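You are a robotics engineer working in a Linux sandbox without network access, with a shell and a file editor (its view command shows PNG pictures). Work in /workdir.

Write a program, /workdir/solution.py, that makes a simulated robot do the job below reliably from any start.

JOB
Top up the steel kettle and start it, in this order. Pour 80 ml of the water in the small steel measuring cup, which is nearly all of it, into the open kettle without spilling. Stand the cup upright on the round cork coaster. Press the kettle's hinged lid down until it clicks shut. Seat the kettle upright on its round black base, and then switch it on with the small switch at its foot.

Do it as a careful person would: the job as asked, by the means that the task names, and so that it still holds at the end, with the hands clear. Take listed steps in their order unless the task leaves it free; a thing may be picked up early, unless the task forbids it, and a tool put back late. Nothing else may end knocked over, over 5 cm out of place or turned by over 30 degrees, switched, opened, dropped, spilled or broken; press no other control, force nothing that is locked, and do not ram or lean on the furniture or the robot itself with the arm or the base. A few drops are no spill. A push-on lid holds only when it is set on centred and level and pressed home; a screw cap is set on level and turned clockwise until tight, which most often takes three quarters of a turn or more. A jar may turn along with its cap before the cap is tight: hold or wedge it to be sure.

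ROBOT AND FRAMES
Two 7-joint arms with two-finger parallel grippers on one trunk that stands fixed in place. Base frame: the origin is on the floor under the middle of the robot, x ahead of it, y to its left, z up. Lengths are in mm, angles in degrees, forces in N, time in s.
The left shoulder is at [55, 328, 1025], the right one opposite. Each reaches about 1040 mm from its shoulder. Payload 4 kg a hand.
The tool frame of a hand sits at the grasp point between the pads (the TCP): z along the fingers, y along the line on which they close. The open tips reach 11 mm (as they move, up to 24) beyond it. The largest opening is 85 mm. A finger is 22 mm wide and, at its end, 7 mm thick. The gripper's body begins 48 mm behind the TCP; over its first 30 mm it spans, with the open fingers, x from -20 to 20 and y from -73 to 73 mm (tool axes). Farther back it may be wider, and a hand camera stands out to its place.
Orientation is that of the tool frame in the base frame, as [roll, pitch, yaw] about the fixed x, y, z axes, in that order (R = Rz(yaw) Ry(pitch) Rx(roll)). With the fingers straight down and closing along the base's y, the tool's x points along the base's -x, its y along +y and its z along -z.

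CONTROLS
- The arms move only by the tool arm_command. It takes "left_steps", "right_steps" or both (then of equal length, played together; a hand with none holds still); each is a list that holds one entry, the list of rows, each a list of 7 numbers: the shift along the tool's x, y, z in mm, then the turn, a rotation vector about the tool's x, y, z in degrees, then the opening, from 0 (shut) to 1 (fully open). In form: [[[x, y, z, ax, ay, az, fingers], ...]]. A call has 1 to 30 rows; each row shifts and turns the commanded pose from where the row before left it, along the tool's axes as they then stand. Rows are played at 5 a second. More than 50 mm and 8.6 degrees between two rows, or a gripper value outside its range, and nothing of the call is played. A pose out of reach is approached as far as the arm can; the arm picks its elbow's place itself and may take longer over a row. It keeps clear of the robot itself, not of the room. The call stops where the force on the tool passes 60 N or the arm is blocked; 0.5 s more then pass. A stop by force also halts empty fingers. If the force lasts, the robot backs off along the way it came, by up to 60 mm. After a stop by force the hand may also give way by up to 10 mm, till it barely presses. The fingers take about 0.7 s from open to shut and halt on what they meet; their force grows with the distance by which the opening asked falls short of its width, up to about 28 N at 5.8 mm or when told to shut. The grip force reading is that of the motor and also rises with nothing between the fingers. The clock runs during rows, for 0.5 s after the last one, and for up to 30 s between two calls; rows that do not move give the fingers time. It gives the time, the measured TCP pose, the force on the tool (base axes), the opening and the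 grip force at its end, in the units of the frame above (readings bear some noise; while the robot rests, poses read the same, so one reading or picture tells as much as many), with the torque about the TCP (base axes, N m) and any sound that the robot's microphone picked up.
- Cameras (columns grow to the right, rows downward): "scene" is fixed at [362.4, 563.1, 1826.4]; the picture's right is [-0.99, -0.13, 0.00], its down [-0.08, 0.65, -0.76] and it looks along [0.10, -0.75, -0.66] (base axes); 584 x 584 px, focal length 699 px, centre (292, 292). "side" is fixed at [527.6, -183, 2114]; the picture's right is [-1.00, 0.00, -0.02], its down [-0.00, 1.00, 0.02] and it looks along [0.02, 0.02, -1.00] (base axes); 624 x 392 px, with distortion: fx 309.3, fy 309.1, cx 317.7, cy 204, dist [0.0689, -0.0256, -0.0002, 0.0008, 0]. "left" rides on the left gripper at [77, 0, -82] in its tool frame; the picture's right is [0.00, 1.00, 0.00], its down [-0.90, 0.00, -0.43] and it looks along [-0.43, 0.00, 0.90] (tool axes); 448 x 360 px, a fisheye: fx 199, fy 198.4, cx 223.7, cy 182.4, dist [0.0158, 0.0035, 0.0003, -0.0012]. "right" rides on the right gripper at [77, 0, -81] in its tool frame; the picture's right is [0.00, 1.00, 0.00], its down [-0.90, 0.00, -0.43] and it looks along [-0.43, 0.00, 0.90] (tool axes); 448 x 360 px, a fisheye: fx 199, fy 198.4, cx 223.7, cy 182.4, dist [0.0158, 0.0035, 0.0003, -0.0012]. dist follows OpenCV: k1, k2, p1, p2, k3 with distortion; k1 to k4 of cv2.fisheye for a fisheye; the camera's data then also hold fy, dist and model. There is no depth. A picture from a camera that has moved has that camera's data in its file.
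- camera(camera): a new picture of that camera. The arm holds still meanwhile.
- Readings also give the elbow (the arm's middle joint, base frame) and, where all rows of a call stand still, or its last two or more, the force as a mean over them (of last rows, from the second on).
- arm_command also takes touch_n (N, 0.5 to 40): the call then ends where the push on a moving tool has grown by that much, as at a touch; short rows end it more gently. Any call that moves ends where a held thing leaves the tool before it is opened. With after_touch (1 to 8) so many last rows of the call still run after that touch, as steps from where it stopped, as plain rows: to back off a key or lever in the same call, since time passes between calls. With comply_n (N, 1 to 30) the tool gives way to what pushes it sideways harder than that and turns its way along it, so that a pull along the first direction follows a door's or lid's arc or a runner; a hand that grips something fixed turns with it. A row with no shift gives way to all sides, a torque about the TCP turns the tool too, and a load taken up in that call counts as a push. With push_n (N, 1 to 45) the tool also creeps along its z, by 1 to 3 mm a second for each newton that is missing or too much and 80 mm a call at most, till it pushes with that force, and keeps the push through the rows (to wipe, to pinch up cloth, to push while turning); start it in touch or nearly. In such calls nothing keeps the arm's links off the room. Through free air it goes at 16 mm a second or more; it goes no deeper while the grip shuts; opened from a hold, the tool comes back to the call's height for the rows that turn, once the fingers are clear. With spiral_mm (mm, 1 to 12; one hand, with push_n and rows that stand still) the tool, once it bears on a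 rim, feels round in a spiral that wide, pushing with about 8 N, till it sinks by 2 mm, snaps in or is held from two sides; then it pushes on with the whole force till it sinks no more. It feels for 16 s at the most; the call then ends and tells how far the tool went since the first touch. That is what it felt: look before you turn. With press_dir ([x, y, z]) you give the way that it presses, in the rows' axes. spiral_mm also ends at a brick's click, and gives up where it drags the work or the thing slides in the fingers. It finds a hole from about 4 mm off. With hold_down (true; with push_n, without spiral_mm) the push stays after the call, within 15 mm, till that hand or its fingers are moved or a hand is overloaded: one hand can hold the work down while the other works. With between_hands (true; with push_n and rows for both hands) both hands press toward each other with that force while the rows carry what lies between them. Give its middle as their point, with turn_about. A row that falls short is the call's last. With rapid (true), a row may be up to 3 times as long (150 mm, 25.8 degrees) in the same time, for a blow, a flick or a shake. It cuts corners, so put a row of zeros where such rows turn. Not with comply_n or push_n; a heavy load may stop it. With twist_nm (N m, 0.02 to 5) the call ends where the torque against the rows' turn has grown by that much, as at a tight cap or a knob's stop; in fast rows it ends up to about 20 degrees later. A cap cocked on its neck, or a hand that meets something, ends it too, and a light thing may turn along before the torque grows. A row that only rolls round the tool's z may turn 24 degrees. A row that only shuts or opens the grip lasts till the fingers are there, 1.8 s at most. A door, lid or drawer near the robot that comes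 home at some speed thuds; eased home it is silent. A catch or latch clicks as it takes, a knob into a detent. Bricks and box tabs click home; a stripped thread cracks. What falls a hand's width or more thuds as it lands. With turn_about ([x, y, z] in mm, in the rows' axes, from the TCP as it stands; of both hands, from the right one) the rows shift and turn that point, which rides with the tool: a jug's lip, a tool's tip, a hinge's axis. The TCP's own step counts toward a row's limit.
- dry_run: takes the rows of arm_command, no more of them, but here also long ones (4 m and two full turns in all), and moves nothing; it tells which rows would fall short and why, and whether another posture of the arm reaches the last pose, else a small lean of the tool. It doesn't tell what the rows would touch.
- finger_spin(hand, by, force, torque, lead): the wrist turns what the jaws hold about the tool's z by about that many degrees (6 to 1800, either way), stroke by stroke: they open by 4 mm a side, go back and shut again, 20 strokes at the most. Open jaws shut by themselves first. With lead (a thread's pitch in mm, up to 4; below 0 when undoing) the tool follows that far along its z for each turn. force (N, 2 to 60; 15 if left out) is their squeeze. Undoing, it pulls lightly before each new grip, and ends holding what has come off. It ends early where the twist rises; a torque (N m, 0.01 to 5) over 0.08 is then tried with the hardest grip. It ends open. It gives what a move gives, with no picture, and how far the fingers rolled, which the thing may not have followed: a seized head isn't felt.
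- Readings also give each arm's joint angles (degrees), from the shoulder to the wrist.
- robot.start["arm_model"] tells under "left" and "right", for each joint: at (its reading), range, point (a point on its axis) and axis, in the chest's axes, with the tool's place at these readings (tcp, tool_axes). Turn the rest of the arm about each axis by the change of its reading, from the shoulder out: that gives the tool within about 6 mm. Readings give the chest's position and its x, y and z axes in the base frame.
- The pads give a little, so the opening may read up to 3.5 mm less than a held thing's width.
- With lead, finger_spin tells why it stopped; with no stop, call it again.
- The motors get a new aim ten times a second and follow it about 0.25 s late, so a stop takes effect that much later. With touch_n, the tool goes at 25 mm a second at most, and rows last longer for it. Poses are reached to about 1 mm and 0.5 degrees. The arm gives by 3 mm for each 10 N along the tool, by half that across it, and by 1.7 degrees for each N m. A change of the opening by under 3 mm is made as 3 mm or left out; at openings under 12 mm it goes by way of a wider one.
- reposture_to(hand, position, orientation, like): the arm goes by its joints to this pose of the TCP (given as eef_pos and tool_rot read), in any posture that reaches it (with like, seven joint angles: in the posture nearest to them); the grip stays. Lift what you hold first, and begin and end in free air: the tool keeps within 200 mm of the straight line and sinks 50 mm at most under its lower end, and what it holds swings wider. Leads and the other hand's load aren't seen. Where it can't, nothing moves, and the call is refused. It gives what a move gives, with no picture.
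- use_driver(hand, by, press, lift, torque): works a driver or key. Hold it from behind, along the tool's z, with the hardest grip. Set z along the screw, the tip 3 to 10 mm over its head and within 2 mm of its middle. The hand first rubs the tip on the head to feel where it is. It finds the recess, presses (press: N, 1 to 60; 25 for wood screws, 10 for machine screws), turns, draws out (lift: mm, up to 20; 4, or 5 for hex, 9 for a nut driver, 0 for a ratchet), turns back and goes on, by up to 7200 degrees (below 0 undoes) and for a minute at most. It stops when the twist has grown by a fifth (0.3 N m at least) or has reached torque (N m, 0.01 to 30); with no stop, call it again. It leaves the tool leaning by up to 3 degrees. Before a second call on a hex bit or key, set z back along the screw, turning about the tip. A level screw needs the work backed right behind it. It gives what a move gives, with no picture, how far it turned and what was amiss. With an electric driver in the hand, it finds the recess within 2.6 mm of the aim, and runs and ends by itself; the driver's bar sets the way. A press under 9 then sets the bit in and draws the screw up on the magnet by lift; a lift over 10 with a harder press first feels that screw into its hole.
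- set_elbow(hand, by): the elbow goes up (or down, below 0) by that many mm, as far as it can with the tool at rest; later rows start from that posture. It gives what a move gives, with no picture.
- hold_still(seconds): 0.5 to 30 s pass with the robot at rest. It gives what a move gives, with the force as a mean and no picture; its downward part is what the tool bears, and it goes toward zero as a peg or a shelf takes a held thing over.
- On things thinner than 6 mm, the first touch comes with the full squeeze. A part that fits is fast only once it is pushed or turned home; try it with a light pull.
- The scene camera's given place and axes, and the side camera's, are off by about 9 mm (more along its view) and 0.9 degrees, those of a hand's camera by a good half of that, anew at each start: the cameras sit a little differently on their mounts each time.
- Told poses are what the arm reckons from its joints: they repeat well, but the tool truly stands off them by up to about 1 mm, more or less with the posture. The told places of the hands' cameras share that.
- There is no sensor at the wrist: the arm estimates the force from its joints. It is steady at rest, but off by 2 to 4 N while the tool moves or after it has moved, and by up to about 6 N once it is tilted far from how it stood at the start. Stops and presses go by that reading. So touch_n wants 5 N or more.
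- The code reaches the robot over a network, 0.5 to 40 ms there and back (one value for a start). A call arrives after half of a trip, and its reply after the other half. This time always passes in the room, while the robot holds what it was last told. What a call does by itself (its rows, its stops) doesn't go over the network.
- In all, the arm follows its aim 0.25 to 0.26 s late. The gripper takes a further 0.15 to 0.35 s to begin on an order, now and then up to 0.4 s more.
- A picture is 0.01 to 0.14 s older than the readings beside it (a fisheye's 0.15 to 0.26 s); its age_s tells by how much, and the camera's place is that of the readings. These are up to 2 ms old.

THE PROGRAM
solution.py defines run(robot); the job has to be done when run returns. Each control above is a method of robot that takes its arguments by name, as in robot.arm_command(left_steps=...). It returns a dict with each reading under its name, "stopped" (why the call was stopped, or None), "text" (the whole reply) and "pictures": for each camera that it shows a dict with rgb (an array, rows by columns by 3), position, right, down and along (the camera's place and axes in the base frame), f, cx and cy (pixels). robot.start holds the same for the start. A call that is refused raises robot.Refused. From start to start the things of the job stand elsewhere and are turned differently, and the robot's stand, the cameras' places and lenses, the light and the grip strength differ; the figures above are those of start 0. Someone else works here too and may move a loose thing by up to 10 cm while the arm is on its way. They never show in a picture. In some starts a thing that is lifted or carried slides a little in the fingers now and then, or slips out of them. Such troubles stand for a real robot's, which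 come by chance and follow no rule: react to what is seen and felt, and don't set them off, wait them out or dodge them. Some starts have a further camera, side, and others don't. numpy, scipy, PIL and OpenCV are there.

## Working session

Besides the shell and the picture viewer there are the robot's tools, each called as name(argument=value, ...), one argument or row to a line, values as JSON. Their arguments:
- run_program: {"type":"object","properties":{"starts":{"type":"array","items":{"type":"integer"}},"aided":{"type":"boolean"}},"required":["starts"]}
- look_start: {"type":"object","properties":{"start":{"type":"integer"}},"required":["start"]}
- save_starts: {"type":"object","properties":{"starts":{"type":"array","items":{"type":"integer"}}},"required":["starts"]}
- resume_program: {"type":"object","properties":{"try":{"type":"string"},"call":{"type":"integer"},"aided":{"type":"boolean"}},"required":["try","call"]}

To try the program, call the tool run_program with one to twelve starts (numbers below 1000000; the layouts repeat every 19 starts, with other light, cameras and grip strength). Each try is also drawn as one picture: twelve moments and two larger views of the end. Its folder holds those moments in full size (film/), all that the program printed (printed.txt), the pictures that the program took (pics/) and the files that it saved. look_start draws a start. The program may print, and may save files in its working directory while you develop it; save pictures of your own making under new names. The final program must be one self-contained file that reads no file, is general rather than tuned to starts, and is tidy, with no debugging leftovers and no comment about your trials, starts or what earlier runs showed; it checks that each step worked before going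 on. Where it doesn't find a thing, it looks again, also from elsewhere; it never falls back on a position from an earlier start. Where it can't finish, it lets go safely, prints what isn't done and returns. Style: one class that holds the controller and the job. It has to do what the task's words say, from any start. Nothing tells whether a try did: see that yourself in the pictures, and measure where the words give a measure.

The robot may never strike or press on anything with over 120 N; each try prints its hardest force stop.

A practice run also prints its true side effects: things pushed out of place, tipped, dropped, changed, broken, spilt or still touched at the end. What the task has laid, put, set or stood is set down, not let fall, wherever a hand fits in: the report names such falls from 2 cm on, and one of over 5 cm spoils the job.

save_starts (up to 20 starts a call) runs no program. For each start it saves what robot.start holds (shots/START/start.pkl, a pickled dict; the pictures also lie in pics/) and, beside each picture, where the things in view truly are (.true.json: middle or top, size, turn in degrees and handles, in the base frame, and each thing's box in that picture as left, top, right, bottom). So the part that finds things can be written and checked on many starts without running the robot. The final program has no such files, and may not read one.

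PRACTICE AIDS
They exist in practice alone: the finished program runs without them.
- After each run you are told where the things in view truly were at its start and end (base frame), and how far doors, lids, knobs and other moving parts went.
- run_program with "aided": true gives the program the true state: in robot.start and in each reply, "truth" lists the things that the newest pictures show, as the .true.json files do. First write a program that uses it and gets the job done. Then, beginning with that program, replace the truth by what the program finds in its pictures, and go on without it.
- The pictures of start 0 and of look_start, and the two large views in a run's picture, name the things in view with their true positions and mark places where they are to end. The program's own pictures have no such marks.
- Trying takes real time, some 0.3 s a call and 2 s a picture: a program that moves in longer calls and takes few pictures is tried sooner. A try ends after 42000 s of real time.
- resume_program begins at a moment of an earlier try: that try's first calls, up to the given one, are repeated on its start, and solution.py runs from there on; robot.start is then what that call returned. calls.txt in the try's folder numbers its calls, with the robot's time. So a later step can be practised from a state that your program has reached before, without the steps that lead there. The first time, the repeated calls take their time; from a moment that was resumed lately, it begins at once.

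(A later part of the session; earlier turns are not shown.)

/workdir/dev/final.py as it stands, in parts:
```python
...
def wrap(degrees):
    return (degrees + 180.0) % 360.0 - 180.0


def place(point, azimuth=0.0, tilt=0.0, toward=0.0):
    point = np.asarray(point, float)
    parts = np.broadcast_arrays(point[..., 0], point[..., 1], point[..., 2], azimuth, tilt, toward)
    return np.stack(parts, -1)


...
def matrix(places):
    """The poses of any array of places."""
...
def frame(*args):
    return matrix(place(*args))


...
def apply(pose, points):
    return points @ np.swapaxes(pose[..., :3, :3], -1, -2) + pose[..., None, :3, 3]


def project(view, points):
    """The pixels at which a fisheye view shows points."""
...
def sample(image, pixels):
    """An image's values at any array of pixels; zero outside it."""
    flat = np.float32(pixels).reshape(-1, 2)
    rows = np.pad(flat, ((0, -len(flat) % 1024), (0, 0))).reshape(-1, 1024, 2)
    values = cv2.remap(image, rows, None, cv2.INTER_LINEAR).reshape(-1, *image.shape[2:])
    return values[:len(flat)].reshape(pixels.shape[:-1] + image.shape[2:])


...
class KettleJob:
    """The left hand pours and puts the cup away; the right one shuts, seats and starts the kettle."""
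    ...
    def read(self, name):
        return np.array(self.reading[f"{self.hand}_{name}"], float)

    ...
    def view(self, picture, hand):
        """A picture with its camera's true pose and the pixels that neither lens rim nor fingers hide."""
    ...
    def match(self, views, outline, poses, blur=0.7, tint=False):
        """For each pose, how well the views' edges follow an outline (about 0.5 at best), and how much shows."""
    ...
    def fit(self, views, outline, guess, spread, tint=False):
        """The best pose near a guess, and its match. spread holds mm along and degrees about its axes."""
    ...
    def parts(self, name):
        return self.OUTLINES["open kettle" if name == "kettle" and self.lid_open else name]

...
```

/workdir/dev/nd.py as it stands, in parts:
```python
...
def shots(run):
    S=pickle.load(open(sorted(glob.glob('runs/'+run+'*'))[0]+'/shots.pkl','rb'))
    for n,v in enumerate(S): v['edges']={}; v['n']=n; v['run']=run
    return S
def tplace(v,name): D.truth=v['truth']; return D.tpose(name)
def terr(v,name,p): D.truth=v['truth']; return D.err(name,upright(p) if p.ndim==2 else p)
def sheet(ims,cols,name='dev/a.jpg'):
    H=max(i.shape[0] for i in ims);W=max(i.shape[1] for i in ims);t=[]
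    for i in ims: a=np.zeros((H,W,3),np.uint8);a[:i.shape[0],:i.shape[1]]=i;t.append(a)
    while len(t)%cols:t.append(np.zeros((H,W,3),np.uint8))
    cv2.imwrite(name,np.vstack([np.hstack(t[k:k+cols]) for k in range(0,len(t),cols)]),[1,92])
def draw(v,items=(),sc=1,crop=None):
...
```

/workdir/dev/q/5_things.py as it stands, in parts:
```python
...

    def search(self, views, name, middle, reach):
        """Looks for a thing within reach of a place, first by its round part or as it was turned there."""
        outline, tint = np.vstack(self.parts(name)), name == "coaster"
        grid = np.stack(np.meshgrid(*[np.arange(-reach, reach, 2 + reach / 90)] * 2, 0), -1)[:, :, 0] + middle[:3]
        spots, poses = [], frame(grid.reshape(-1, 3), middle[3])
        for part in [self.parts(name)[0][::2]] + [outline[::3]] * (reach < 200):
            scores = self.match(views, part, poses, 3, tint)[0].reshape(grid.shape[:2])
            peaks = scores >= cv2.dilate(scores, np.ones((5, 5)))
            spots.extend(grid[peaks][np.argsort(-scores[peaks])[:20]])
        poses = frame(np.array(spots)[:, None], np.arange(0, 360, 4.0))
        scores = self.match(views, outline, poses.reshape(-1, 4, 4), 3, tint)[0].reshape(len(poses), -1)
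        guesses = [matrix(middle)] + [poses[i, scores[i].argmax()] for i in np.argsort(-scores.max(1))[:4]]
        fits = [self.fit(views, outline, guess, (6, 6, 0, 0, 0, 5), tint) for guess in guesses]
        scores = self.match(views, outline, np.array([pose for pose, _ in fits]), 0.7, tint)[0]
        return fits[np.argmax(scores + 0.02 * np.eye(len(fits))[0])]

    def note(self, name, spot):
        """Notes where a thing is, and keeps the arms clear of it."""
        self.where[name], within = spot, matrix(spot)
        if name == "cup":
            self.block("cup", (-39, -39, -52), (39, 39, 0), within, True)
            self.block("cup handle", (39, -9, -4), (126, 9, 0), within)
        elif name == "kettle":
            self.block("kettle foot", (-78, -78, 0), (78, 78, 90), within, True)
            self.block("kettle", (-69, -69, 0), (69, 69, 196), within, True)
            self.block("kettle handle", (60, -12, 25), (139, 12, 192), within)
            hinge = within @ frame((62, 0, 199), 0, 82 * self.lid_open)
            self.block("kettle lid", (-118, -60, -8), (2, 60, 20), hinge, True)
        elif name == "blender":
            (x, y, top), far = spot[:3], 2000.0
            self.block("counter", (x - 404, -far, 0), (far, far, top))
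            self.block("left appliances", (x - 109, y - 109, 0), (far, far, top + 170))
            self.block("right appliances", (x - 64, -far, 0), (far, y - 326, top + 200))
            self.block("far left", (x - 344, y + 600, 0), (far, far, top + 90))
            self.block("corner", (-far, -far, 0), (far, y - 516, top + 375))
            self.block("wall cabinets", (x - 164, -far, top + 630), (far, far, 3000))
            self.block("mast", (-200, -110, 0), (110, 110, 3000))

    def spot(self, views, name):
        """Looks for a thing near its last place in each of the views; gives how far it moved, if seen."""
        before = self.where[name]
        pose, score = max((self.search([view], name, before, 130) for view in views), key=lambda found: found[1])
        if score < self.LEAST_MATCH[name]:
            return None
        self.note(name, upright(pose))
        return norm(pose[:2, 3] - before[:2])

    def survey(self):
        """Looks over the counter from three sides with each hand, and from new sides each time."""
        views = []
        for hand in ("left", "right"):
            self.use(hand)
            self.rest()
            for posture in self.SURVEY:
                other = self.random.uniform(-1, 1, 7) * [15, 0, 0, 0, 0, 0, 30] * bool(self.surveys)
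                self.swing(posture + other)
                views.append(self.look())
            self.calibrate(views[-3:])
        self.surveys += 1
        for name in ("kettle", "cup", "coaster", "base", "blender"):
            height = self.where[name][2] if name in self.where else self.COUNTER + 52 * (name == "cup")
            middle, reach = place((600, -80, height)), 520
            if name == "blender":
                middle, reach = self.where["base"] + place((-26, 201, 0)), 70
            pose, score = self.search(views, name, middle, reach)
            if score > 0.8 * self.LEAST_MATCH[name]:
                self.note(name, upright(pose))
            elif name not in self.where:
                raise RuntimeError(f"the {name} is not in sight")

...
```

```bash
cd /workdir/dev; cat q/6_job.py; cat q/z_dev.py; cat nd.py
```

```text
    # ---------------------------------------------------------------- the cup

    TILTS, KEPT = [88, 85, 80, 75, 70, 60], [1, 2.5, 6.3, 11.4, 17.7, 32]
    POUR_RANGES = [(50, 170), (70, 130), (5, 20), (20, 140)]

    @staticmethod
    def cup_grip(lean, radius, camera=180):
        return frame(np.multiply.outer(radius, heading(0)) - 2 * UP, camera, lean) @ DOWN

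    def descend_on(self, name, height):
        """Lowers the open fingers round a thing's handle, checking before and after that it is there."""
        spot, _ = self.confirm(name)
        self.follow([spot + place(height * UP), spot], touch_n=12)
        return spot

    def turn_cup(self):
        """Turns the cup where it stands, so that its handle points to the left hand."""
        self.use("right")
        cup = self.locate("cup")
        self.fingers(45)

        def route(azimuth, way, camera, lean, x, y):
            azimuth = cup[3] + wrap(azimuth - cup[3])
            azimuth = azimuth - 360 * np.sign(azimuth - cup[3]) * (way > 0.8)
            turned = place(cup[:3] + np.stack([x, y, 0 * x], -1), azimuth)
            cost = (lean / 30) ** 2 + ((azimuth % 360 - 95) / 60) ** 2 + (x ** 2 + y ** 2) / 80 ** 2
            return ([cup + place(75 * UP), cup, turned, turned + place(75 * UP)],
                    self.cup_grip(lean, 66, 180 * np.round(camera)), cost)

        choices, posture = self.plan(route, [(75, 125), (0, 1), (0, 1), (-15, 15), (0, 30), (0, 80)],
                                     ("counter",), self.CUP_POINTS, "cup")
        (_, _, turned, clear), self.grip, _ = route(*choices)
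        self.travel(posture)
        down = self.descend_on("cup", 75)
        down[3] = cup[3] + wrap(down[3] - cup[3])
        self.take(0)
        self.follow([down, down + place(2 * UP), turned + place(2 * UP), turned], 50, 25)
        self.note("cup", turned)
        self.release()
        self.follow([turned, clear])

    @staticmethod
    def tipped(kettle, azimuth, toward, aside, tilt):
        """The cup's place when it is tipped by tilt with its lip over the kettle's opening."""
        lean = np.radians(tilt)
        lip = kettle[:3] - 14 * heading(toward) - np.multiply.outer(aside, heading(kettle[3]))
        lip = lip + UP * (196 + 18 + 60 * max(np.cos(lean), 0.2))
        return place(lip - 39 * (np.cos(lean) * heading(toward) - np.sin(lean) * UP), azimuth, tilt, toward)

    def pouring_way(self, cup, azimuth, lip, aside, side):
        """From where the cup is, up beside the kettle, level to over its opening, and tipping."""
        kettle, toward = self.where["kettle"], azimuth + lip
        tipping = [self.tipped(kettle, azimuth, toward, aside, tilt) for tilt in (0, 40, 85)]
        beside = kettle[:3] + 150 * heading(side)
        beside[..., 2] = tipping[0][..., 2]
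        above = cup[:3] + UP * max(0.0, self.COUNTER + 110 - cup[2])
        return [place(cup[:3], cup[3], 0, toward), place(above, cup[3], 0, toward),
                place(beside, azimuth, 0, toward)] + tipping

    def take_cup(self):
        """Lifts the cup by its handle with the left hand, and gives two readings of the water in it."""
        if abs(wrap(self.where["cup"][3] - 115)) > 70:
            self.turn_cup()
        self.use("left")
        self.fingers(85)
        cup = self.locate("cup")
        self.watch("kettle")
        self.fingers(45)

        def route(lean, *pour):
            way = self.pouring_way(cup, *pour)
            return [way[1]] + way, self.cup_grip(lean, 72), ((lean - 58) / 30) ** 2

        try:
            (lean, *_), posture = self.plan(route, [(40, 64)] + self.POUR_RANGES, ("counter",), self.CUP_POINTS, "cup")
        except RuntimeError:
            self.turn_cup()
            raise
        self.grip = self.cup_grip(lean, 72)
        self.travel(posture)
        cup = self.descend_on("cup", 58)
        standing = self.water(self.confirm("cup")[1], cup)
        self.take(0)
        self.follow([cup, cup + place(15 * UP)], 40)
        self.call("hold_still", seconds=1.5)
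        return [standing, self.water(self.check_grip("cup"), self.held())]

    def pour(self):
        readings = self.take_cup()
        for _ in range(4):
            cup = self.held()
            choices, _ = self.plan(lambda *pour: (self.pouring_way(cup, *pour), self.grip, 0), self.POUR_RANGES,
                                   ("counter",), self.CUP_POINTS, "cup", from_here=True)
            way = self.pouring_way(cup, *choices)
            self.follow(way[:3], 80, 20)
            self.call("hold_still", seconds=1.5)
            readings.append(self.water(self.check_grip("cup"), self.held()))
            if self.watch("kettle") < 10:
                break
        else:
            raise RuntimeError("the kettle does not stay in its place")
        self.fill = self.fill or np.median(readings)
        steps, (azimuth, lip, aside, _) = len(self.trail), choices
        # The cup keeps as much as lies below its lip. A little more than 80 ml is let out, so that none lacks.
        last = np.interp(self.fill - 84, self.KEPT, self.TILTS)

        def tip(start, end, turning):
            tilts = np.linspace(start, end, int(abs(end - start) / 8) + 2)
            self.follow([self.tipped(self.where["kettle"], azimuth, azimuth + lip, aside, tilt) for tilt in tilts],
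                        turning=turning)

        self.follow(way[2:4], 80, 20)
        tip(0, 20, 15)
        self.check_grip("cup")
        if self.watch("kettle") > 12 or not self.lid_is_up([self.look("left"), self.look("right")]):
            raise RuntimeError("the kettle is not open under the cup")
        tip(20, last, 6)
        self.call("hold_still", seconds=4)
        tip(last, 0, 20)
        self.follow([way[3], way[2]], 80, 20)
        del self.trail[steps:]
        if self.water(self.check_grip("cup"), self.held()) > self.fill - 60:
            raise RuntimeError("the water is still in the cup")

    def put_cup(self):
        if not self.trail:
            self.survey()
            self.take_cup()
        self.watch("coaster")
        for _ in range(4):
            cup = self.held()

            def route(azimuth):
                down = place(self.where["coaster"][:3] + 57 * UP, azimuth)
                above = down + place(70 * UP)
                return [cup, above + place(110 * heading(azimuth - 90)), above, down], self.grip, 0

            choices, _ = self.plan(route, [(50, 180)], ("counter",), self.CUP_POINTS, "cup", from_here=True)
            self.follow(route(*choices)[0][:2])
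            self.check_grip("cup")
            if self.watch("coaster") < 15:
                break
        _, beside, above, down = route(*choices)[0]
        self.follow([beside, above, down + place(8 * UP)], 80)
        self.lower(10, 6)
        self.note("cup", down)
        self.release()
        self.shift(55 * UP, 60)
        cup = self.locate("cup")
        self.spot([self.look("right")], "coaster")
        if norm(cup[:2] - self.where["coaster"][:2]) > 14:
            raise RuntimeError("the cup is not amid the coaster")

    # ---------------------------------------------------------------- the kettle

    def press(self, forces):
        """Presses straight down with growing force until something clicks."""
        before = self.clicks
        for force in forces:
            if self.clicks == before:
                self.lower(30, force)

    def shut_lid(self):
        """Pushes the lid over from behind with the shut fingers, and presses on its knob."""
        self.use("right")
        self.fingers(85)
        kettle = self.locate("kettle")
        self.fingers(0)

        def route(roll, lean, steep, side):
            kettle = self.where["kettle"]
            spots = [(115, 335, lean), (100, 297, lean), (12, 292, lean), (0, 275, steep), (-13, 240, steep)]
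            way = [place(kettle[:3] + r * heading(kettle[3]) + z * UP, toward + side + 180 + roll, tilt, toward + side)
                   for r, z, tilt in spots]
            return way, self.TIP, (steep / 30) ** 2 + (side / 60) ** 2

        toward, before = kettle[3], self.clicks
        choices, posture = self.plan(route, [(-20, 20), (35, 55), (5, 35), (-45, 45)], ("kettle lid",))
        self.travel(posture)
        self.confirm("kettle")
        way, self.grip, _ = route(*choices)
        self.follow(way[:2], 80)
        self.follow(way[1:3], 40)
        self.follow(way[2:], 80)
        self.press((20, 32, 40))
        self.shift(60 * UP)
        self.lid_open = False
        self.note("kettle", self.where["kettle"])
        self.fingers(85)
        self.locate("kettle")
        self.lid_open = self.lid_is_up([self.look()])
        self.note("kettle", self.where["kettle"])
        if self.lid_open or self.clicks == before:
            raise RuntimeError("the lid has not clicked shut")

    def turn_kettle(self, kettle):
        """Turns the kettle where it stands, so that its handle points to the right."""
        self.fingers(55)

        def route(azimuth, lean):
            turned = place(kettle[:3], kettle[3] + wrap(azimuth - kettle[3]))
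            return ([kettle + place(70 * UP), kettle, turned, turned + place(70 * UP)],
                    frame((98, 0, 182), 180, lean) @ DOWN, ((azimuth - 292) / 20) ** 2)

        choices, posture = self.plan(route, [(285, 300), (5, 40)], ("counter",), self.KETTLE_POINTS, "kettle")
        (_, _, turned, clear), self.grip, _ = route(*choices)
        self.travel(posture)
        down = self.descend_on("kettle", 70)
        down[3] = kettle[3] + wrap(down[3] - kettle[3])
        self.take(0)
        self.follow([down, turned], turning=20)
        self.note("kettle", turned)
        self.release()
        self.follow([turned, clear])
        self.fingers(85)

    @staticmethod
    def kettle_grip(skew, rise):
        """From the side across the handle: one finger in its loop, the other outside and lower down."""
        return frame((125, 0, 116), skew) @ frame(0 * UP, 0, rise, 90) @ frame(0 * UP, 52, 90, -90) @ DOWN

    @staticmethod
    def carrying_way(kettle, seat, azimuth, early, high, ahead):
        """Up from where the kettle is, turning on the way to before the base, then over it and down."""
        top = seat + np.multiply.outer(high, UP)
        front = np.multiply.outer(ahead, heading(180))
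        lifted = top * UP + kettle[:3] * (1 - UP)
        return [kettle, place(lifted, kettle[3]), place(top + front, kettle[3] + (azimuth - kettle[3]) * early),
                place(top + front * 0.6, azimuth), place(seat + 35 * UP, azimuth), place(seat, azimuth)]

    def seat_kettle(self):
        self.use("right")
        self.fingers(85)
        kettle = self.locate("kettle")
        near = norm(kettle[:2] - self.where["base"][:2]) < 60
        if not near:
            if abs(wrap(kettle[3] - 292)) > 14:
                self.turn_kettle(kettle)
            self.locate("base")
            self.spot([self.look()], "blender")
            kettle = self.locate("kettle")
        seat = self.where["base"][:3] + 16 * UP
        self.fingers(80)

        def route(skew, rise, azimuth, *carry):
            grip = self.kettle_grip(skew, rise)
            before = kettle + place(-55 * (matrix(kettle) @ grip)[..., :3, 2])
            cost = (skew / 30) ** 2 + (rise / 40) ** 2 + ((azimuth - 222) / 20) ** 2 + (carry[1] / 400) ** 2
            return [before + place(130 * UP), before] + self.carrying_way(kettle, seat, azimuth, *carry), grip, cost

        carry = [(0, 1), (35, 36), (0, 1)] if near else [(0, 1), (45, 180), (80, 200)]
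        choices, posture = self.plan(route, [(0, 8), (5, 20), (208, 232)] + carry,
                                     ("counter",), self.KETTLE_POINTS, "kettle")
        (above, before, *_), self.grip, _ = route(*choices)
        self.travel(posture)
        self.follow([above, before], touch_n=15)
        kettle, _ = self.confirm("kettle")
        _, before, *way = route(*choices)[0]
        self.follow([before, kettle], 60, touch_n=15)
        self.confirm("kettle")
        self.take(43)
        self.follow([kettle, kettle + place(25 * UP)], 15)
        self.check_grip("kettle")
        self.follow([kettle + place(25 * UP)] + way[1:4], 70, 20)
        self.check_grip("kettle")
        self.follow(way[3:5], 50, 20)
        self.lower(45, 11)
        self.note("kettle", way[-1])
        self.release()
        self.move(self.aim[self.hand] @ frame(-55 * UP), 60)
        self.shift(130 * UP)
        if norm(self.locate("kettle")[:2] - seat[:2]) > 10:
            raise RuntimeError("the kettle does not sit amid its base")

    def switch_on(self):
        self.use("right")
        kettle = self.where["kettle"]
        self.fingers(0)

        def route(roll, lean, side):
            toward, pad = kettle[3] - 60 + side, kettle[:3] + 115 * heading(kettle[3] - 60) + 26 * UP
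            away = 90 * frame(0 * UP, 0, lean, toward)[..., :3, 2]
            way = [place(pad + offset, toward + 180 + roll, lean, toward) for offset in (away + 14 * UP, 14 * UP, -10 * UP)]
            return way, self.TIP, ((lean - 35) / 40) ** 2

        choices, posture = self.plan(route, [(-180, 180), (15, 55), (-30, 40)], ("counter",))
        (clear, over, _), self.grip, _ = route(*choices)
        self.travel(posture)
        for forces in ((8, 16, 26), (30, 40)):
            self.confirm("kettle")
            self.follow([clear, over], 60)
            self.press(forces)
            self.follow([over, clear], 60)
            if self.lamp_is_lit():
                return
        self.done -= 1  # the switch holds only while the kettle is seated
        raise RuntimeError("the switch's lamp is not lit")

    # ---------------------------------------------------------------- the job

    def unfold(self):
        """Takes both hands up and back from the counter, then to rest."""
        for self.hand in ("left", "right"):
            self.shift((1260 - self.read("eef_pos")[2]) * UP)
            self.shift((300 - self.read("eef_pos")[0]) * heading(0))
            self.reposture(self.REST)

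    def run(self):
        steps = [(self.unfold, "raise the arms"), (self.survey, "find the things"),
                 (self.pour, "pour 80 ml into the kettle"), (self.put_cup, "stand the cup on the coaster"),
                 (self.shut_lid, "shut the lid"), (self.seat_kettle, "seat the kettle on its base"),
                 (self.switch_on, "switch the kettle on"), (self.rest, "take the hand clear")]
        troubles = (RuntimeError, self.robot.Refused)
        for _ in range(self.ATTEMPTS):
            try:
                while self.done < len(steps):
                    steps[self.done][0]()
                    self.done += 1
                return
            except troubles as trouble:
                print(f"Could not {steps[self.done][1]} yet: {trouble}")
                with suppress(*troubles):
                    self.let_go()
        with suppress(*troubles):
            self.rest()
        print("Not done:", "; ".join(words for _, words in steps[self.done:]))


def run(robot):
    KettleJob(robot).run()


import pickle, sys, time
np.set_printoptions(suppress=True,linewidth=200)
def bearing(v): return np.degrees(np.arctan2(v[1],v[0]))
class Dev(KettleJob):
    def __init__(s,robot):
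        s.truth={}; s.shots=[]; s.first={}; s.tnote(robot.start); s.quiet=True; s.log=[]; super().__init__(robot)
    def say(s,*a,loud=False):
        l=' '.join(str(x) for x in a); s.log.append('%6.1f %s'%(s.reading['time_s'],l))
        if loud or not s.quiet: print(l)
    def tnote(s,rep):
        tr=rep.get('truth') or []
        if isinstance(tr,dict): tr=tr.get('things',[])
        s.seen=[t['name'] for t in tr]
        for t in tr:
            o=s.truth.get(t['name'])
            if o and t['name'] in('kettle','measuring cup','cork coaster') and not s.trail and getattr(s,'lastheld',0)<s.shotn.get(t['name'],0) and norm(np.subtract(t['centre'],o['centre']))>6:
                s.say('MOVED',t['name'],o['centre'],o['yaw'],'->',t['centre'],t['yaw'],'t',s.reading['time_s'],'step',s.done,loud=True)
            s.truth[t['name']]=t; s.shotn[t['name']]=s.reading['time_s'] if hasattr(s,'reading') else 0
    shotn={}; trail=[]
    def call(s,control,**kw):
        r=super().call(control,**kw)
        if s.trail: s.lastheld=r['time_s']+0.01
        if control=='camera': s.tnote(r)
        if r.get('stopped'): s.say('STOP',who(),r['stopped'][:110],loud='changed by as much' not in r['stopped'])
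        for l in r['text'].split('\n'):
            if 'heard' in l or 'reach' in l: s.say(l[:150],who(),loud='heard: click'!=l.strip())
        return r
    def tpose(s,name):
        try:
            if name=='kettle': k=s.truth['kettle'];p=np.array(k['centre'])-31.5*heading(k['yaw']);p[2]=k['foot_top_z'][0];return place(p,k['yaw']%360)
            if name=='cup': k=s.truth['measuring cup'];p=np.array(k['centre'])-43.5*heading(k['yaw']);p[2]=k['foot_top_z'][1];return place(p,k['yaw']%360)
            if name=='base': return place([*s.truth['kettle base']['top'][:2],914])
            if name=='coaster': return place([*s.truth['cork coaster']['centre'][:2],914])
            if name=='blender': return place([*(np.array(s.truth['blender base dial']['centre'][:2])+(98,17)),914])
        except KeyError: return None
    def err(s,name,p):
        t=s.tpose(name)
        if t is None: return p[:4].round(1)
        e=(p-t)[:4]; e[3]=wrap(e[3]) if name in('kettle','cup') else 0; return e.round(1)
    def look(s,hand=None):
        v=super().look(hand)
        s.shots.append(dict({k:x for k,x in v.items() if k!='edges'},tag=who(),truth=dict(s.truth),seen=s.seen,tool=s.pose(),grip=s.grip,where=dict(s.where),lid=s.lid_open,t=s.reading['time_s'],read={k:x for k,x in s.reading.items() if k not in('pictures','truth')}))
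        v['n']=len(s.shots)-1; return v
    def calibrate(s,views):
        super().calibrate(views); s.say('cal',displacement(s.correction[s.hand]).round(1))
        for v in views:
            if 'n' in v: s.shots[v['n']]['pose']=v['pose']
    def search(s,views,name,*a):
        p,sc=super().search(views,name,*a); s.say('search',who(),name,'#%d'%views[-1]['n'],views[-1]['hand'],'%.2f'%sc,s.err(name,upright(p))); return p,sc
    def fit(s,*a,**k):
        s.lastfit=super().fit(*a,**k); return s.lastfit
    def confirm(s,name):
        try: return super().confirm(name)
        finally: s.say('confirm',who(),name,'#%d'%(len(s.shots)-1),'%.2f'%s.lastfit[1],'fit',s.err(name,upright(s.lastfit[0])),'used',s.err(name,s.where[name]))
    def check_grip(s,name):
        g=s.grip
        try: return super().check_grip(name)
        finally:
            pv=frame(g[:3,3]); T=s.pose()@inv(s.grip); k=s.truth.get('kettle' if name=='kettle' else 'measuring cup'); c=(31.5,0,98) if name=='kettle' else (43.5,0,-26)
            s.say('grip',who(),name,'#%d'%(len(s.shots)-1),'%.2f'%s.lastfit[1],'seen',displacement(inv(s.pose()@inv(g)@pv)@s.lastfit[0]).round(1),*(('left',(apply(inv(T),np.array([k['centre']]))[0]-c).round(1),'tilt',k['tilt']) if k else ()),'w',s.read('grip_width'),s.read('finger_force'))
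    def water(s,v,c):
        w=super().water(v,c); s.say('water %.1f'%w); return w
    def lid_is_up(s,views):
        s.say('lid',[round(float(s.match([v],s.RAISED_LID,matrix(s.where['kettle'])[None],1.5)[0,0]),2) for v in views]); return super().lid_is_up(views)
    def lamp_is_lit(s):
        r=super().lamp_is_lit(); s.say('lamp',r); return r
    def strain(s,*a):
        r=super().strain(*a); s.laststrain=(r,a); return r
    def plan(s,*a,**k):
        ch=None
        try: ch,q=super().plan(*a,**k); return ch,q
        finally:
            r,(P,*o)=s.laststrain; i=r.argmin()
            if len(o)>1 and o[1] is not None: o[1]=o[1][i:i+1]
            g=s.gaps(P[i:i+1],*o); s.say('plan',who(),'%.2f'%r[i],None if ch is None else ch.round(),{n:round(float(x[0])) for n,x in g.items() if x[0]<25},loud=ch is None)
    def finish(s):
        pickle.dump(s.shots,open('shots.pkl','wb')); open('log.txt','w').write('\n'.join(s.log)+'\n')
        print('t %.0f'%s.reading['time_s'],'fill',s.fill,'pics',len(s.shots))
def who():
    f=sys._getframe(1); n=[]
    while f:
        c=f.f_code.co_name
        if c in('survey','locate','watch','confirm','check_grip','take_cup','turn_cup','pour','put_cup','shut_lid','turn_kettle','seat_kettle','switch_on','let_go','lamp_is_lit','press','take','release','travel') and (not n or n[-1]!=c): n.append(c)
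        f=f.f_back
    return '/'.join(n[:2][::-1])
def run(robot):
    d=Dev(robot)
    try: d.run()
    finally: d.finish()
import sys,time,glob,pickle,os; sys.path.insert(0,'/workdir/dev')
from cam import start
os.chdir('/workdir')
exec(''.join(open(f).read() for f in sorted(glob.glob('dev/q/[1-6]_*.py'))+['dev/q/z_dev.py']))
class R: pass
r_=R(); r_.start=start(0)[0]; j=KettleJob(r_); D=Dev(r_)
def shots(run):
    S=pickle.load(open(sorted(glob.glob('runs/'+run+'*'))[0]+'/shots.pkl','rb'))
    for n,v in enumerate(S): v['edges']={}; v['n']=n; v['run']=run
    return S
def tplace(v,name): D.truth=v['truth']; return D.tpose(name)
def terr(v,name,p): D.truth=v['truth']; return D.err(name,upright(p) if p.ndim==2 else p)
def sheet(ims,cols,name='dev/a.jpg'):
    H=max(i.shape[0] for i in ims);W=max(i.shape[1] for i in ims);t=[]
    for i in ims: a=np.zeros((H,W,3),np.uint8);a[:i.shape[0],:i.shape[1]]=i;t.append(a)
    while len(t)%cols:t.append(np.zeros((H,W,3),np.uint8))
    cv2.imwrite(name,np.vstack([np.hstack(t[k:k+cols]) for k in range(0,len(t),cols)]),[1,92])
def draw(v,items=(),sc=1,crop=None):
    im=cv2.resize(v['rgb'][...,::-1],None,fx=sc,fy=sc,interpolation=cv2.INTER_CUBIC); allp=[]
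    for shape,pose in items:
        p,n,s=j.trace(v,shape,pose[None]); 
        for a,c in zip(p[0],s[0]):
            if c: a=(a+0.5)*sc-0.5; allp.append(a); cv2.circle(im,tuple(np.int32(np.round(a*16))),16,(0,255,0),-1,cv2.LINE_AA,4)
    if crop:
        c=(np.min(allp,0)+np.max(allp,0))/2; x0,y0=np.int32(np.clip(c-crop/2,0,np.array(im.shape[1::-1])-crop)); im=im[y0:y0+crop,x0:x0+crop].copy()
    cv2.putText(im,'%s#%d %s'%(v['run'][:3],v['n'],v['tag']),(3,14),0,0.45,(0,255,255),1); return im
```

```bash
cd /workdir; cat dev/data.py; ls runs | tail -30; cat > dev/g1.py <<'E'
exec(open('/workdir/dev/nd.py').read())
for run in ['024_start2','025_start38','025_start39','025_start41']:
    S=shots(run); V=S[:6]
    for name in ['cup','kettle','coaster','base']:
        t=tplace(S[5],name); out=[]
        for blur,step in ((3,7.8),(3,5),(2,5),(1.5,4)):
            t0=time.time()
            grid=np.stack(np.meshgrid(np.arange(300,1000,step),np.arange(-600,450,step),t[2]),-1)[:,:,0]
            poses=frame(grid.reshape(-1,3))
            sc=j.match(V,j.parts(name)[0][::2],poses,blur,name=='coaster')[0].reshape(grid.shape[:2])
            pk=sc>=cv2.dilate(sc,np.ones((5,5)))
            sp=grid[pk][np.argsort(-sc[pk])]; ss=np.sort(sc[pk])[::-1]
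            d=norm(sp[:,:2]-t[:2],axis=1); k=np.flatnonzero(d<12)
            out.append('%s %.2f/%.2f %.1fs'%(k[:1],ss[k[0]] if len(k) else 0,ss[0] if not len(k) or k[0] else ss[1],time.time()-t0))
        print(run,name,t[:4].round(),*out,sep=' | ')
E
python dev/g1.py
```

```text
exec(open('/workdir/dev/off.py').read()); exec(open('/workdir/dev/shapes.py').read())
def alldata(runs):
    out=[]
    for r in runs:
        f='/workdir/dev/cache_%s.pkl'%r
        if not os.path.exists(f):
            j,V=load(r); pickle.dump(V,open(f,'wb'))
        out+=pickle.load(open(f,'rb'))
    return out
r_=R(); r_.start=start(0)[0]; j=Dev(r_)
def lid_of(v):
    t=v['truth']
    for n in t:
        if 'lid' in n and 'kettle' in n: return t[n]
def cem(f,x0,sd,it=25,n=60,el=10,seed=0):
    rng=np.random.default_rng(seed); x=np.array(x0,float); sd=np.array(sd,float)*np.ones(len(x))
    for i in range(it):
        X=x+rng.normal(size=(n,len(x)))*sd; s=np.array([f(k) for k in X]); E=X[np.argsort(-s)[:el]]
        sd=0.7*sd+0.3*np.sqrt(((E-x)**2).mean(0)); x=E.mean(0)
    return x,f(x)
COL=[(0,0,255),(0,160,0),(255,0,0),(0,160,200),(200,0,200),(160,160,0),(0,0,0),(120,120,120)]
def plot(curves,title='',w=400,h=280,yr=None):
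    im=np.full((h,w,3),255,np.uint8); X=np.concatenate([c[0] for c in curves]);Y=np.concatenate([c[1] for c in curves])
    x0,x1=X.min(),X.max(); y0,y1=yr or (Y.min(),Y.max()+1e-9)
    for g in np.arange(np.ceil(x0/10)*10,x1,10): u=int((g-x0)/(x1-x0)*(w-1)); cv2.line(im,(u,0),(u,h),(220,220,220)); cv2.putText(im,'%g'%g,(u,h-3),0,0.35,(0,0,0))
    for i,(x,y) in enumerate(curves): cv2.polylines(im,[np.int32(np.c_[(x-x0)/(x1-x0)*(w-1),(1-(y-y0)/(y1-y0))*(h-1)]*16)],False,COL[i%8],1,cv2.LINE_AA,4)
    cv2.putText(im,'%s [%.3g %.3g]'%(title,y0,y1),(3,12),0,0.4,(0,0,0)); return im
007_start2
008_start1
009_start1
010_start0
011_start0
012_start0
013_start12
013_start14
013_start9
014_start12
014_start14
015_start12
015_start14
016_start12
017_start12
018_start11
018_start14
019_start14
020_start11
020_start14
021_start11
022_start11
023_start19
023_start2
023_start24
023_start32
024_start2
025_start38
025_start39
025_start41
024_start2 | cup | [516. -66. 966.  94.] | [0] 0.09/0.07 0.2s | [0] 0.09/0.07 0.5s | [0] 0.14/0.08 0.5s | [0] 0.17/0.09 0.8s
024_start2 | kettle | [ 542. -255.  914.  184.] | [0] 0.18/0.13 0.1s | [0] 0.18/0.13 0.3s | [0] 0.21/0.15 0.3s | [0] 0.25/0.16 0.5s
024_start2 | coaster | [454. 152. 914.   0.] | [0] 0.24/0.09 0.2s | [0] 0.25/0.09 0.5s | [0] 0.31/0.10 0.5s | [0] 0.37/0.11 0.8s
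024_start2 | base | [ 791. -366.  914.    0.] | [0] 0.11/0.07 0.3s | [0] 0.11/0.07 0.9s | [0] 0.14/0.08 0.8s | [0] 0.16/0.08 1.3s
025_start38 | cup | [ 441. -204.  966.  359.] | [1] 0.08/0.10 0.2s | [1] 0.08/0.10 0.4s | [0] 0.12/0.11 0.4s | [0] 0.16/0.12 0.7s
025_start38 | kettle | [ 536. -376.  914.  227.] | [4] 0.11/0.14 0.1s | [4] 0.11/0.14 0.3s | [3] 0.13/0.17 0.3s | [3] 0.15/0.18 0.5s
025_start38 | coaster | [504.  -3. 914.   0.] | [0] 0.25/0.10 0.2s | [0] 0.26/0.10 0.4s | [0] 0.34/0.11 0.5s | [0] 0.39/0.12 0.8s
025_start38 | base | [ 841. -416.  914.    0.] | [0] 0.11/0.06 0.3s | [0] 0.11/0.06 0.8s | [0] 0.14/0.08 0.8s | [0] 0.15/0.08 1.3s
025_start39 | cup | [ 486. -206.  966.  106.] | [1] 0.07/0.09 0.2s | [1] 0.07/0.09 0.4s | [0] 0.12/0.10 0.4s | [0] 0.16/0.11 0.7s
025_start39 | kettle | [ 570. -350.  914.  180.] | [8] 0.09/0.13 0.1s | [9] 0.09/0.14 0.3s | [14] 0.09/0.16 0.3s | [21] 0.09/0.17 0.5s
025_start39 | coaster | [473. 237. 914.   0.] | [0] 0.25/0.11 0.2s | [0] 0.25/0.11 0.4s | [0] 0.32/0.12 0.4s | [0] 0.37/0.12 0.7s
025_start39 | base | [ 841. -366.  914.    0.] | [0] 0.11/0.06 0.3s | [0] 0.11/0.06 0.8s | [0] 0.13/0.07 0.8s | [0] 0.15/0.08 1.3s
025_start41 | cup | [ 381. -133.  966.   48.] | [1] 0.08/0.09 0.2s | [0] 0.09/0.09 0.4s | [0] 0.13/0.10 0.4s | [0] 0.16/0.11 0.7s
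025_start41 | kettle | [ 481. -314.  914.  192.] | [4] 0.11/0.13 0.1s | [5] 0.11/0.14 0.3s | [2] 0.14/0.16 0.3s | [2] 0.15/0.17 0.5s
025_start41 | coaster | [406. 248. 914.   0.] | [0] 0.23/0.09 0.2s | [0] 0.24/0.09 0.4s | [0] 0.30/0.11 0.4s | [0] 0.34/0.12 0.7s
025_start41 | base | [ 741. -366.  914.    0.] | [0] 0.12/0.06 0.3s | [0] 0.12/0.06 0.8s | [0] 0.15/0.07 0.8s | [0] 0.16/0.07 1.4s
```

```bash
cd /workdir; python - <<'E'
import re
p='dev/q/5_things.py'; s=open(p).read()
a=s.index('    def search('); b=s.index('    def note(')
s=s[:a]+'''    def search(self, views, name, middle, reach):
        """Looks for a thing within reach of a place, first by its round part or as it was turned there."""
        outline, tint, wide = np.vstack(self.parts(name)), name == "coaster", len(views) > 1
        blur, count = (1.5, 60) if wide else (3, 20)
        grid = np.stack(np.meshgrid(*[np.arange(-far, far, 3.5) for far in reach], 0), -1)[:, :, 0] + middle[:3]
        spots, poses = [], frame(grid.reshape(-1, 3), middle[3])
        for part in [self.parts(name)[0][::2]] + [outline[::3]] * (name in self.where):
            scores = self.match(views, part, poses, blur, tint)[0].reshape(grid.shape[:2])
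            peaks = scores >= cv2.dilate(scores, np.ones((5, 5)))
            spots.extend(grid[peaks][np.argsort(-scores[peaks])[:count]])
        poses = frame(np.array(spots)[:, None], np.arange(0, 360, 3.0))
        scores = self.match(views, outline, poses.reshape(-1, 4, 4), blur, tint)[0].reshape(len(poses), -1)
        guesses = [matrix(middle)] + [poses[i, scores[i].argmax()] for i in np.argsort(-scores.max(1))[:4]]
        fits = [self.fit(views, outline, guess, (6, 6, 0, 0, 0, 5), tint) for guess in guesses]
        scores = self.match(views, outline, np.array([pose for pose, _ in fits]), 0.7, tint)[0]
        return fits[np.argmax(scores + 0.02 * np.eye(len(fits))[0])]

'''+s[b:]
s=s.replace("self.search([view], name, before, 130)","self.search([view], name, before, (130, 130))")
s=s.replace("middle, reach = place((600, -80, height)), 520","middle, reach = place((600, -80, height)), (360, 520)")
s=s.replace("place((-26, 201, 0)), 70","place((-26, 201, 0)), (70, 70)")
open(p,'w').write(s)
E
cat > dev/g2.py <<'E'
exec(open('/workdir/dev/nd.py').read())
for run in sys.argv[1:]:
    S=shots(run); V=S[:6]; out=[]
    for name in ['cup','kettle','coaster','base']:
        t=tplace(S[5],name); t0=time.time()
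        p,sc=j.search(V,name,place((600,-80,t[2])),(360,520))
        out.append('%s %.2f %s %.1fs'%(name,sc,terr(S[5],name,p),time.time()-t0))
    print(run,*out,sep=' | ')
E
python dev/g2.py 024_start2 025_start38 025_start39 025_start41
```

```text
024_start2 | cup 0.25 [-0.5 -0.4  0.  -0.4] 2.5s | kettle 0.49 [-0.4 -1.9  0.  -0.8] 3.2s | coaster 0.47 [-1.1 -0.9  0.   0. ] 2.0s | base 0.33 [-1.4 -1.1  0.   0. ] 3.5s
025_start38 | cup 0.29 [ 1.9 -0.8  0.  -0.2] 2.4s | kettle 0.42 [-2.   0.3  0.   0.4] 3.1s | coaster 0.47 [ 1.1 -0.4  0.   0. ] 1.9s | base 0.33 [-0.6 -1.8  0.   0. ] 3.4s
025_start39 | cup 0.23 [  -0.7   -0.7    0.  -122. ] 2.5s | kettle 0.41 [-1.  -1.1  0.  -0.1] 3.1s | coaster 0.49 [ 0.5 -1.   0.   0. ] 2.0s | base 0.33 [-1.2 -2.4  0.   0. ] 3.5s
025_start41 | cup 0.22 [ 0.3  1.8  0.  -1.1] 2.5s | kettle 0.42 [ 0.2 -0.6  0.  -0.3] 3.2s | coaster 0.47 [-0.6  0.3  0.   0. ] 1.9s | base 0.35 [ 0.8 -0.4  0.   0. ] 3.5s
```

```bash
cd /workdir; cat > dev/g3.py <<'E'
exec(open('/workdir/dev/nd.py').read())
ims=[]
for run in ['025_start39','025_start41']:
    S=shots(run); V=S[:6]; t=tplace(S[5],'cup')
    az=np.arange(0,360,2.)
    for blur in (1.5,0.7):
        sc=np.array([j.match([v],j.parts('cup')[1],frame(t[:3],az),blur)[0] for v in V])
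        i=np.argmin(abs(az-t[3])); m=sc.mean(0); far=abs(wrap(az-t[3]))>15; k=np.flatnonzero(far)[m[far].argmax()]
        print(run,blur,'true',sc[:,i].round(2),m[i].round(2),'false',az[k],sc[:,k].round(2),m[k].round(2))
    for v in V:
        c=project(v,t[None,:3])[0].astype(int); 
        im=np.pad(v['rgb'],((70,70),(70,70),(0,0)))[c[1]:c[1]+140,c[0]:c[0]+140,::-1] if 0<=c[0]<448 and 0<=c[1]<360 else np.zeros((140,140,3),np.uint8)
        ims.append(cv2.resize(im,None,fx=2,fy=2,interpolation=cv2.INTER_CUBIC))
sheet(ims,6)
E
python dev/g3.py
```

```text
025_start39 1.5 true [0.12 0.08 0.14 0.15 0.14 0.06] 0.12 false 344.0 [ 0.38  0.3   0.12 -0.01 -0.    0.02] 0.13
025_start39 0.7 true [0.2  0.15 0.22 0.2  0.17 0.1 ] 0.17 false 344.0 [ 0.48  0.35  0.13 -0.01  0.01  0.03] 0.17
025_start41 1.5 true [0.1  0.07 0.17 0.09 0.04 0.09] 0.09 false 336.0 [ 0.13  0.12 -0.01  0.   -0.02  0.  ] 0.04
025_start41 0.7 true [0.15 0.08 0.25 0.16 0.09 0.13] 0.14 false 338.0 [ 0.11  0.11 -0.    0.02 -0.01  0.02] 0.04
```

View /workdir/dev/a.jpg

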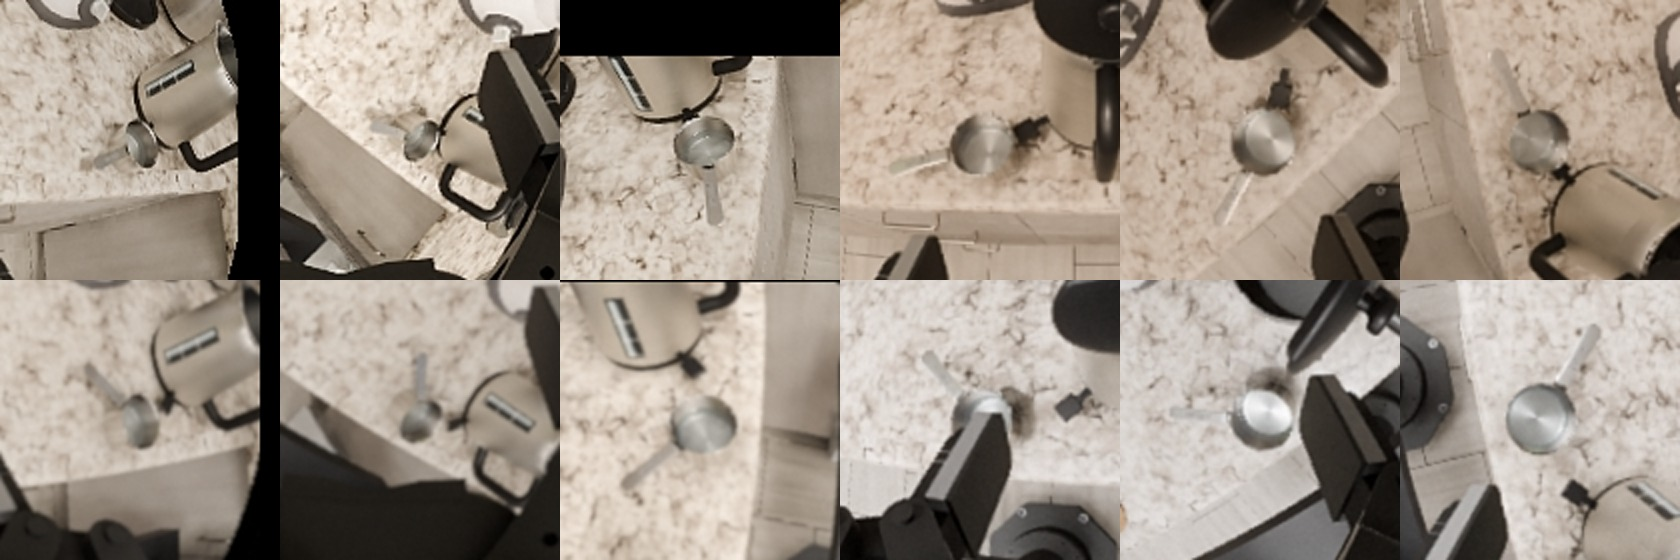

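```bash
cd /workdir; cat > dev/g4.py <<'E'
exec(open('/workdir/dev/nd.py').read())
def edges(self, view, blur, tint):
    if (blur, tint) not in view["edges"]:
        red, green, blue = cv2.split(view["rgb"].astype(np.float32))
        shade = [(red + green + blue) / 3, 400 * (blue - red) / (red + green + blue + 60), -900 * (blue - red) / (red + green + blue + 60)][int(tint)]
        dy, dx = np.gradient(cv2.GaussianBlur(shade, None, 0.5 + blur / 4))
        slope = (dx + 1j * dy) / (np.hypot(dx, dy) + 9) * view["free"]
        field = np.dstack([slope.real, slope.imag, (slope ** 2).real, (slope ** 2).imag, view["free"]])
        view["edges"][blur, tint] = cv2.GaussianBlur(field.astype(np.float32), None, blur)
    return view["edges"][blur, tint]
KettleJob.edges=edges
H=j.parts('cup')[1]; Hs=H.copy(); Hs[:,11]=1
for run in ['024_start2','025_start38','025_start39','025_start41']:
    S=shots(run); 
    sets=[('survey',S[:6])]+[('#%d'%v['n'],[v]) for v in S[6:] if 'locate' in v['tag'] and 'measuring cup' in v['seen'] and ('cup' in v['tag'])][:3]
    for nm,V in sets:
        t=tplace(V[-1],'cup'); az=np.arange(0,360,2.); out=[]
        for H_,tint in ((H,0),(H,2),(Hs,2),(Hs,0)):
            m=j.match(V,H_,frame(t[:3],az),0.7,tint)[0]
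            near=abs(wrap(az-t[3]))<4; far=abs(wrap(az-t[3]))>15
            out.append('%.2f/%.2f'%(m[near].max(),m[far].max()))
        print(run,nm,V[0]['tag'],*out)
E
python dev/g4.py
```

```text
024_start2 survey survey 0.25/0.04 0.06/0.03 -0.06/0.06 0.47/0.14
024_start2 #6 take_cup/locate 0.09/0.08 0.07/0.05 0.18/0.10 0.11/0.12
024_start2 #26 put_cup/locate -0.00/0.05 0.00/0.03 0.01/0.08 0.01/0.14
025_start38 survey survey 0.30/0.15 0.06/0.07 -0.05/0.08 0.49/0.07
025_start38 #6 turn_cup/locate 0.14/0.08 0.07/0.06 0.13/0.11 0.05/0.19
025_start38 #8 take_cup/locate 0.16/0.10 0.11/0.04 0.32/0.11 0.24/0.25
025_start38 #28 put_cup/locate 0.13/0.09 0.08/0.04 0.24/0.12 0.17/0.18
025_start39 survey survey 0.17/0.17 0.05/0.13 0.16/0.09 0.26/0.16
025_start41 survey survey 0.14/0.04 0.06/0.02 0.21/0.04 0.28/0.23
025_start41 #12 take_cup/locate 0.06/0.07 0.07/0.04 0.25/0.10 0.11/0.22
025_start41 #32 put_cup/locate 0.06/0.06 0.05/0.03 0.20/0.07 0.14/0.11
```

```bash
cd /workdir; cat > dev/g5.py <<'E'
exec(open('/workdir/dev/g4.py').read().split("for run in")[0])
ims=[]
for run in ['024_start2','025_start38','025_start41']:
    S=shots(run); 
    for v in [v for v in S[6:] if 'locate' in v['tag'] and 'measuring cup' in v['seen'] and ('cup' in v['tag'])][:4]:
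        V=[v]; t=tplace(v,'cup'); az=np.arange(0,360,1.); out=[]
        p,sc=j.fit(V,j.CUP_RIM,matrix(t),(3,3,0,0,0,0))
        for H_,tint in ((H,0),(H,2),(Hs,2),(Hs,0)):
            m=j.match(V,H_,frame(p[:3,3],az),0.7,tint)[0]
            near=abs(wrap(az-t[3]))<4; far=abs(wrap(az-t[3]))>15
            out.append('%.2f/%.2f'%(m[near].max(),m[far].max()))
        print(run,v['n'],V[0]['tag'],(p[:3,3]-t[:3]).round(1),'%.2f'%sc,*out)
        ims.append(draw(v,[(np.vstack(j.parts('cup'))[::2],matrix(t))],1.5,400))
sheet(ims,4)
E
python dev/g5.py
```

```text
024_start2 6 take_cup/locate [-1.4  3.6  0. ] 0.43 0.09/0.06 0.08/0.04 0.19/0.12 0.12/0.15
024_start2 26 put_cup/locate [-2.3 -0.2  0. ] 0.44 0.00/0.04 0.00/0.04 0.02/0.08 0.00/0.13
025_start38 6 turn_cup/locate [ 1.  -2.5  0. ] 0.43 0.15/0.13 0.07/0.06 0.12/0.12 0.05/0.21
025_start38 8 take_cup/locate [0.  2.3 0. ] 0.36 0.17/0.11 0.12/0.04 0.32/0.12 0.25/0.25
025_start38 28 put_cup/locate [-0.4  0.1  0. ] 0.45 0.15/0.09 0.08/0.04 0.24/0.12 0.16/0.19
025_start41 12 take_cup/locate [-0.6  1.1  0. ] 0.42 0.07/0.07 0.09/0.04 0.25/0.11 0.12/0.23
025_start41 32 put_cup/locate [-0.3 -0.2  0. ] 0.39 0.07/0.06 0.05/0.03 0.20/0.07 0.13/0.18
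```

View /workdir/dev/a.jpg

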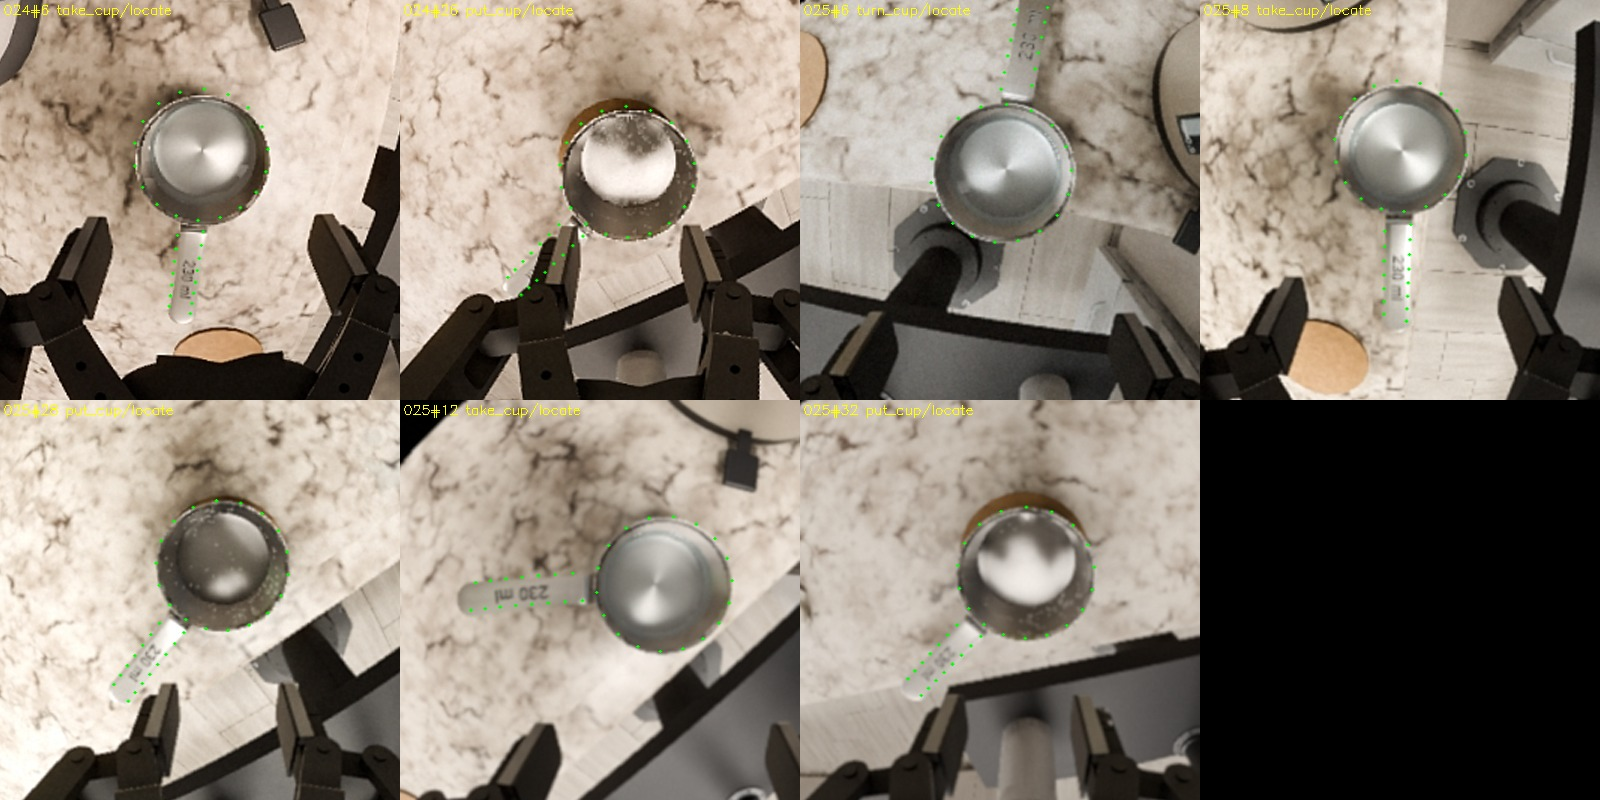

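```bash
cd /workdir; cat > dev/g6.py <<'E'
exec(open('/workdir/dev/g4.py').read().split("for run in")[0])
ims=[]
for run in ['024_start2','025_start38','025_start41']:
    S=shots(run); 
    for v in [v for v in S[6:] if ('locate' in v['tag'] or 'confirm' in v['tag']) and 'measuring cup' in v['seen'] and ('cup' in v['tag'])][:5]:
        V=[v]; t=tplace(v,'cup')
        p,sc=j.fit(V,j.CUP_RIM,matrix(t),(3,3,0,0,0,0))
        g=np.stack(np.meshgrid(np.arange(20,140,0.25),np.arange(-25,25,0.25),-1),-1)[:,:,0]
        im=sample(v['rgb'],project(v,apply(p,g)))[...,::-1].copy()
        for y in (-10,-8,8,10): im[int((y+25)*4),::12]=(0,255,0) if abs(y)==8 else (0,0,255)
        for x in range(40,140,20): im[:8,(x-20)*4]=(255,0,0)
        cv2.putText(im,'%s#%d %s'%(run,v['n'],v['tag']),(3,196),0,0.45,(0,255,255),1); ims.append(im)
sheet(ims,3)
E
python dev/g6.py
```

```text
(no output)
```

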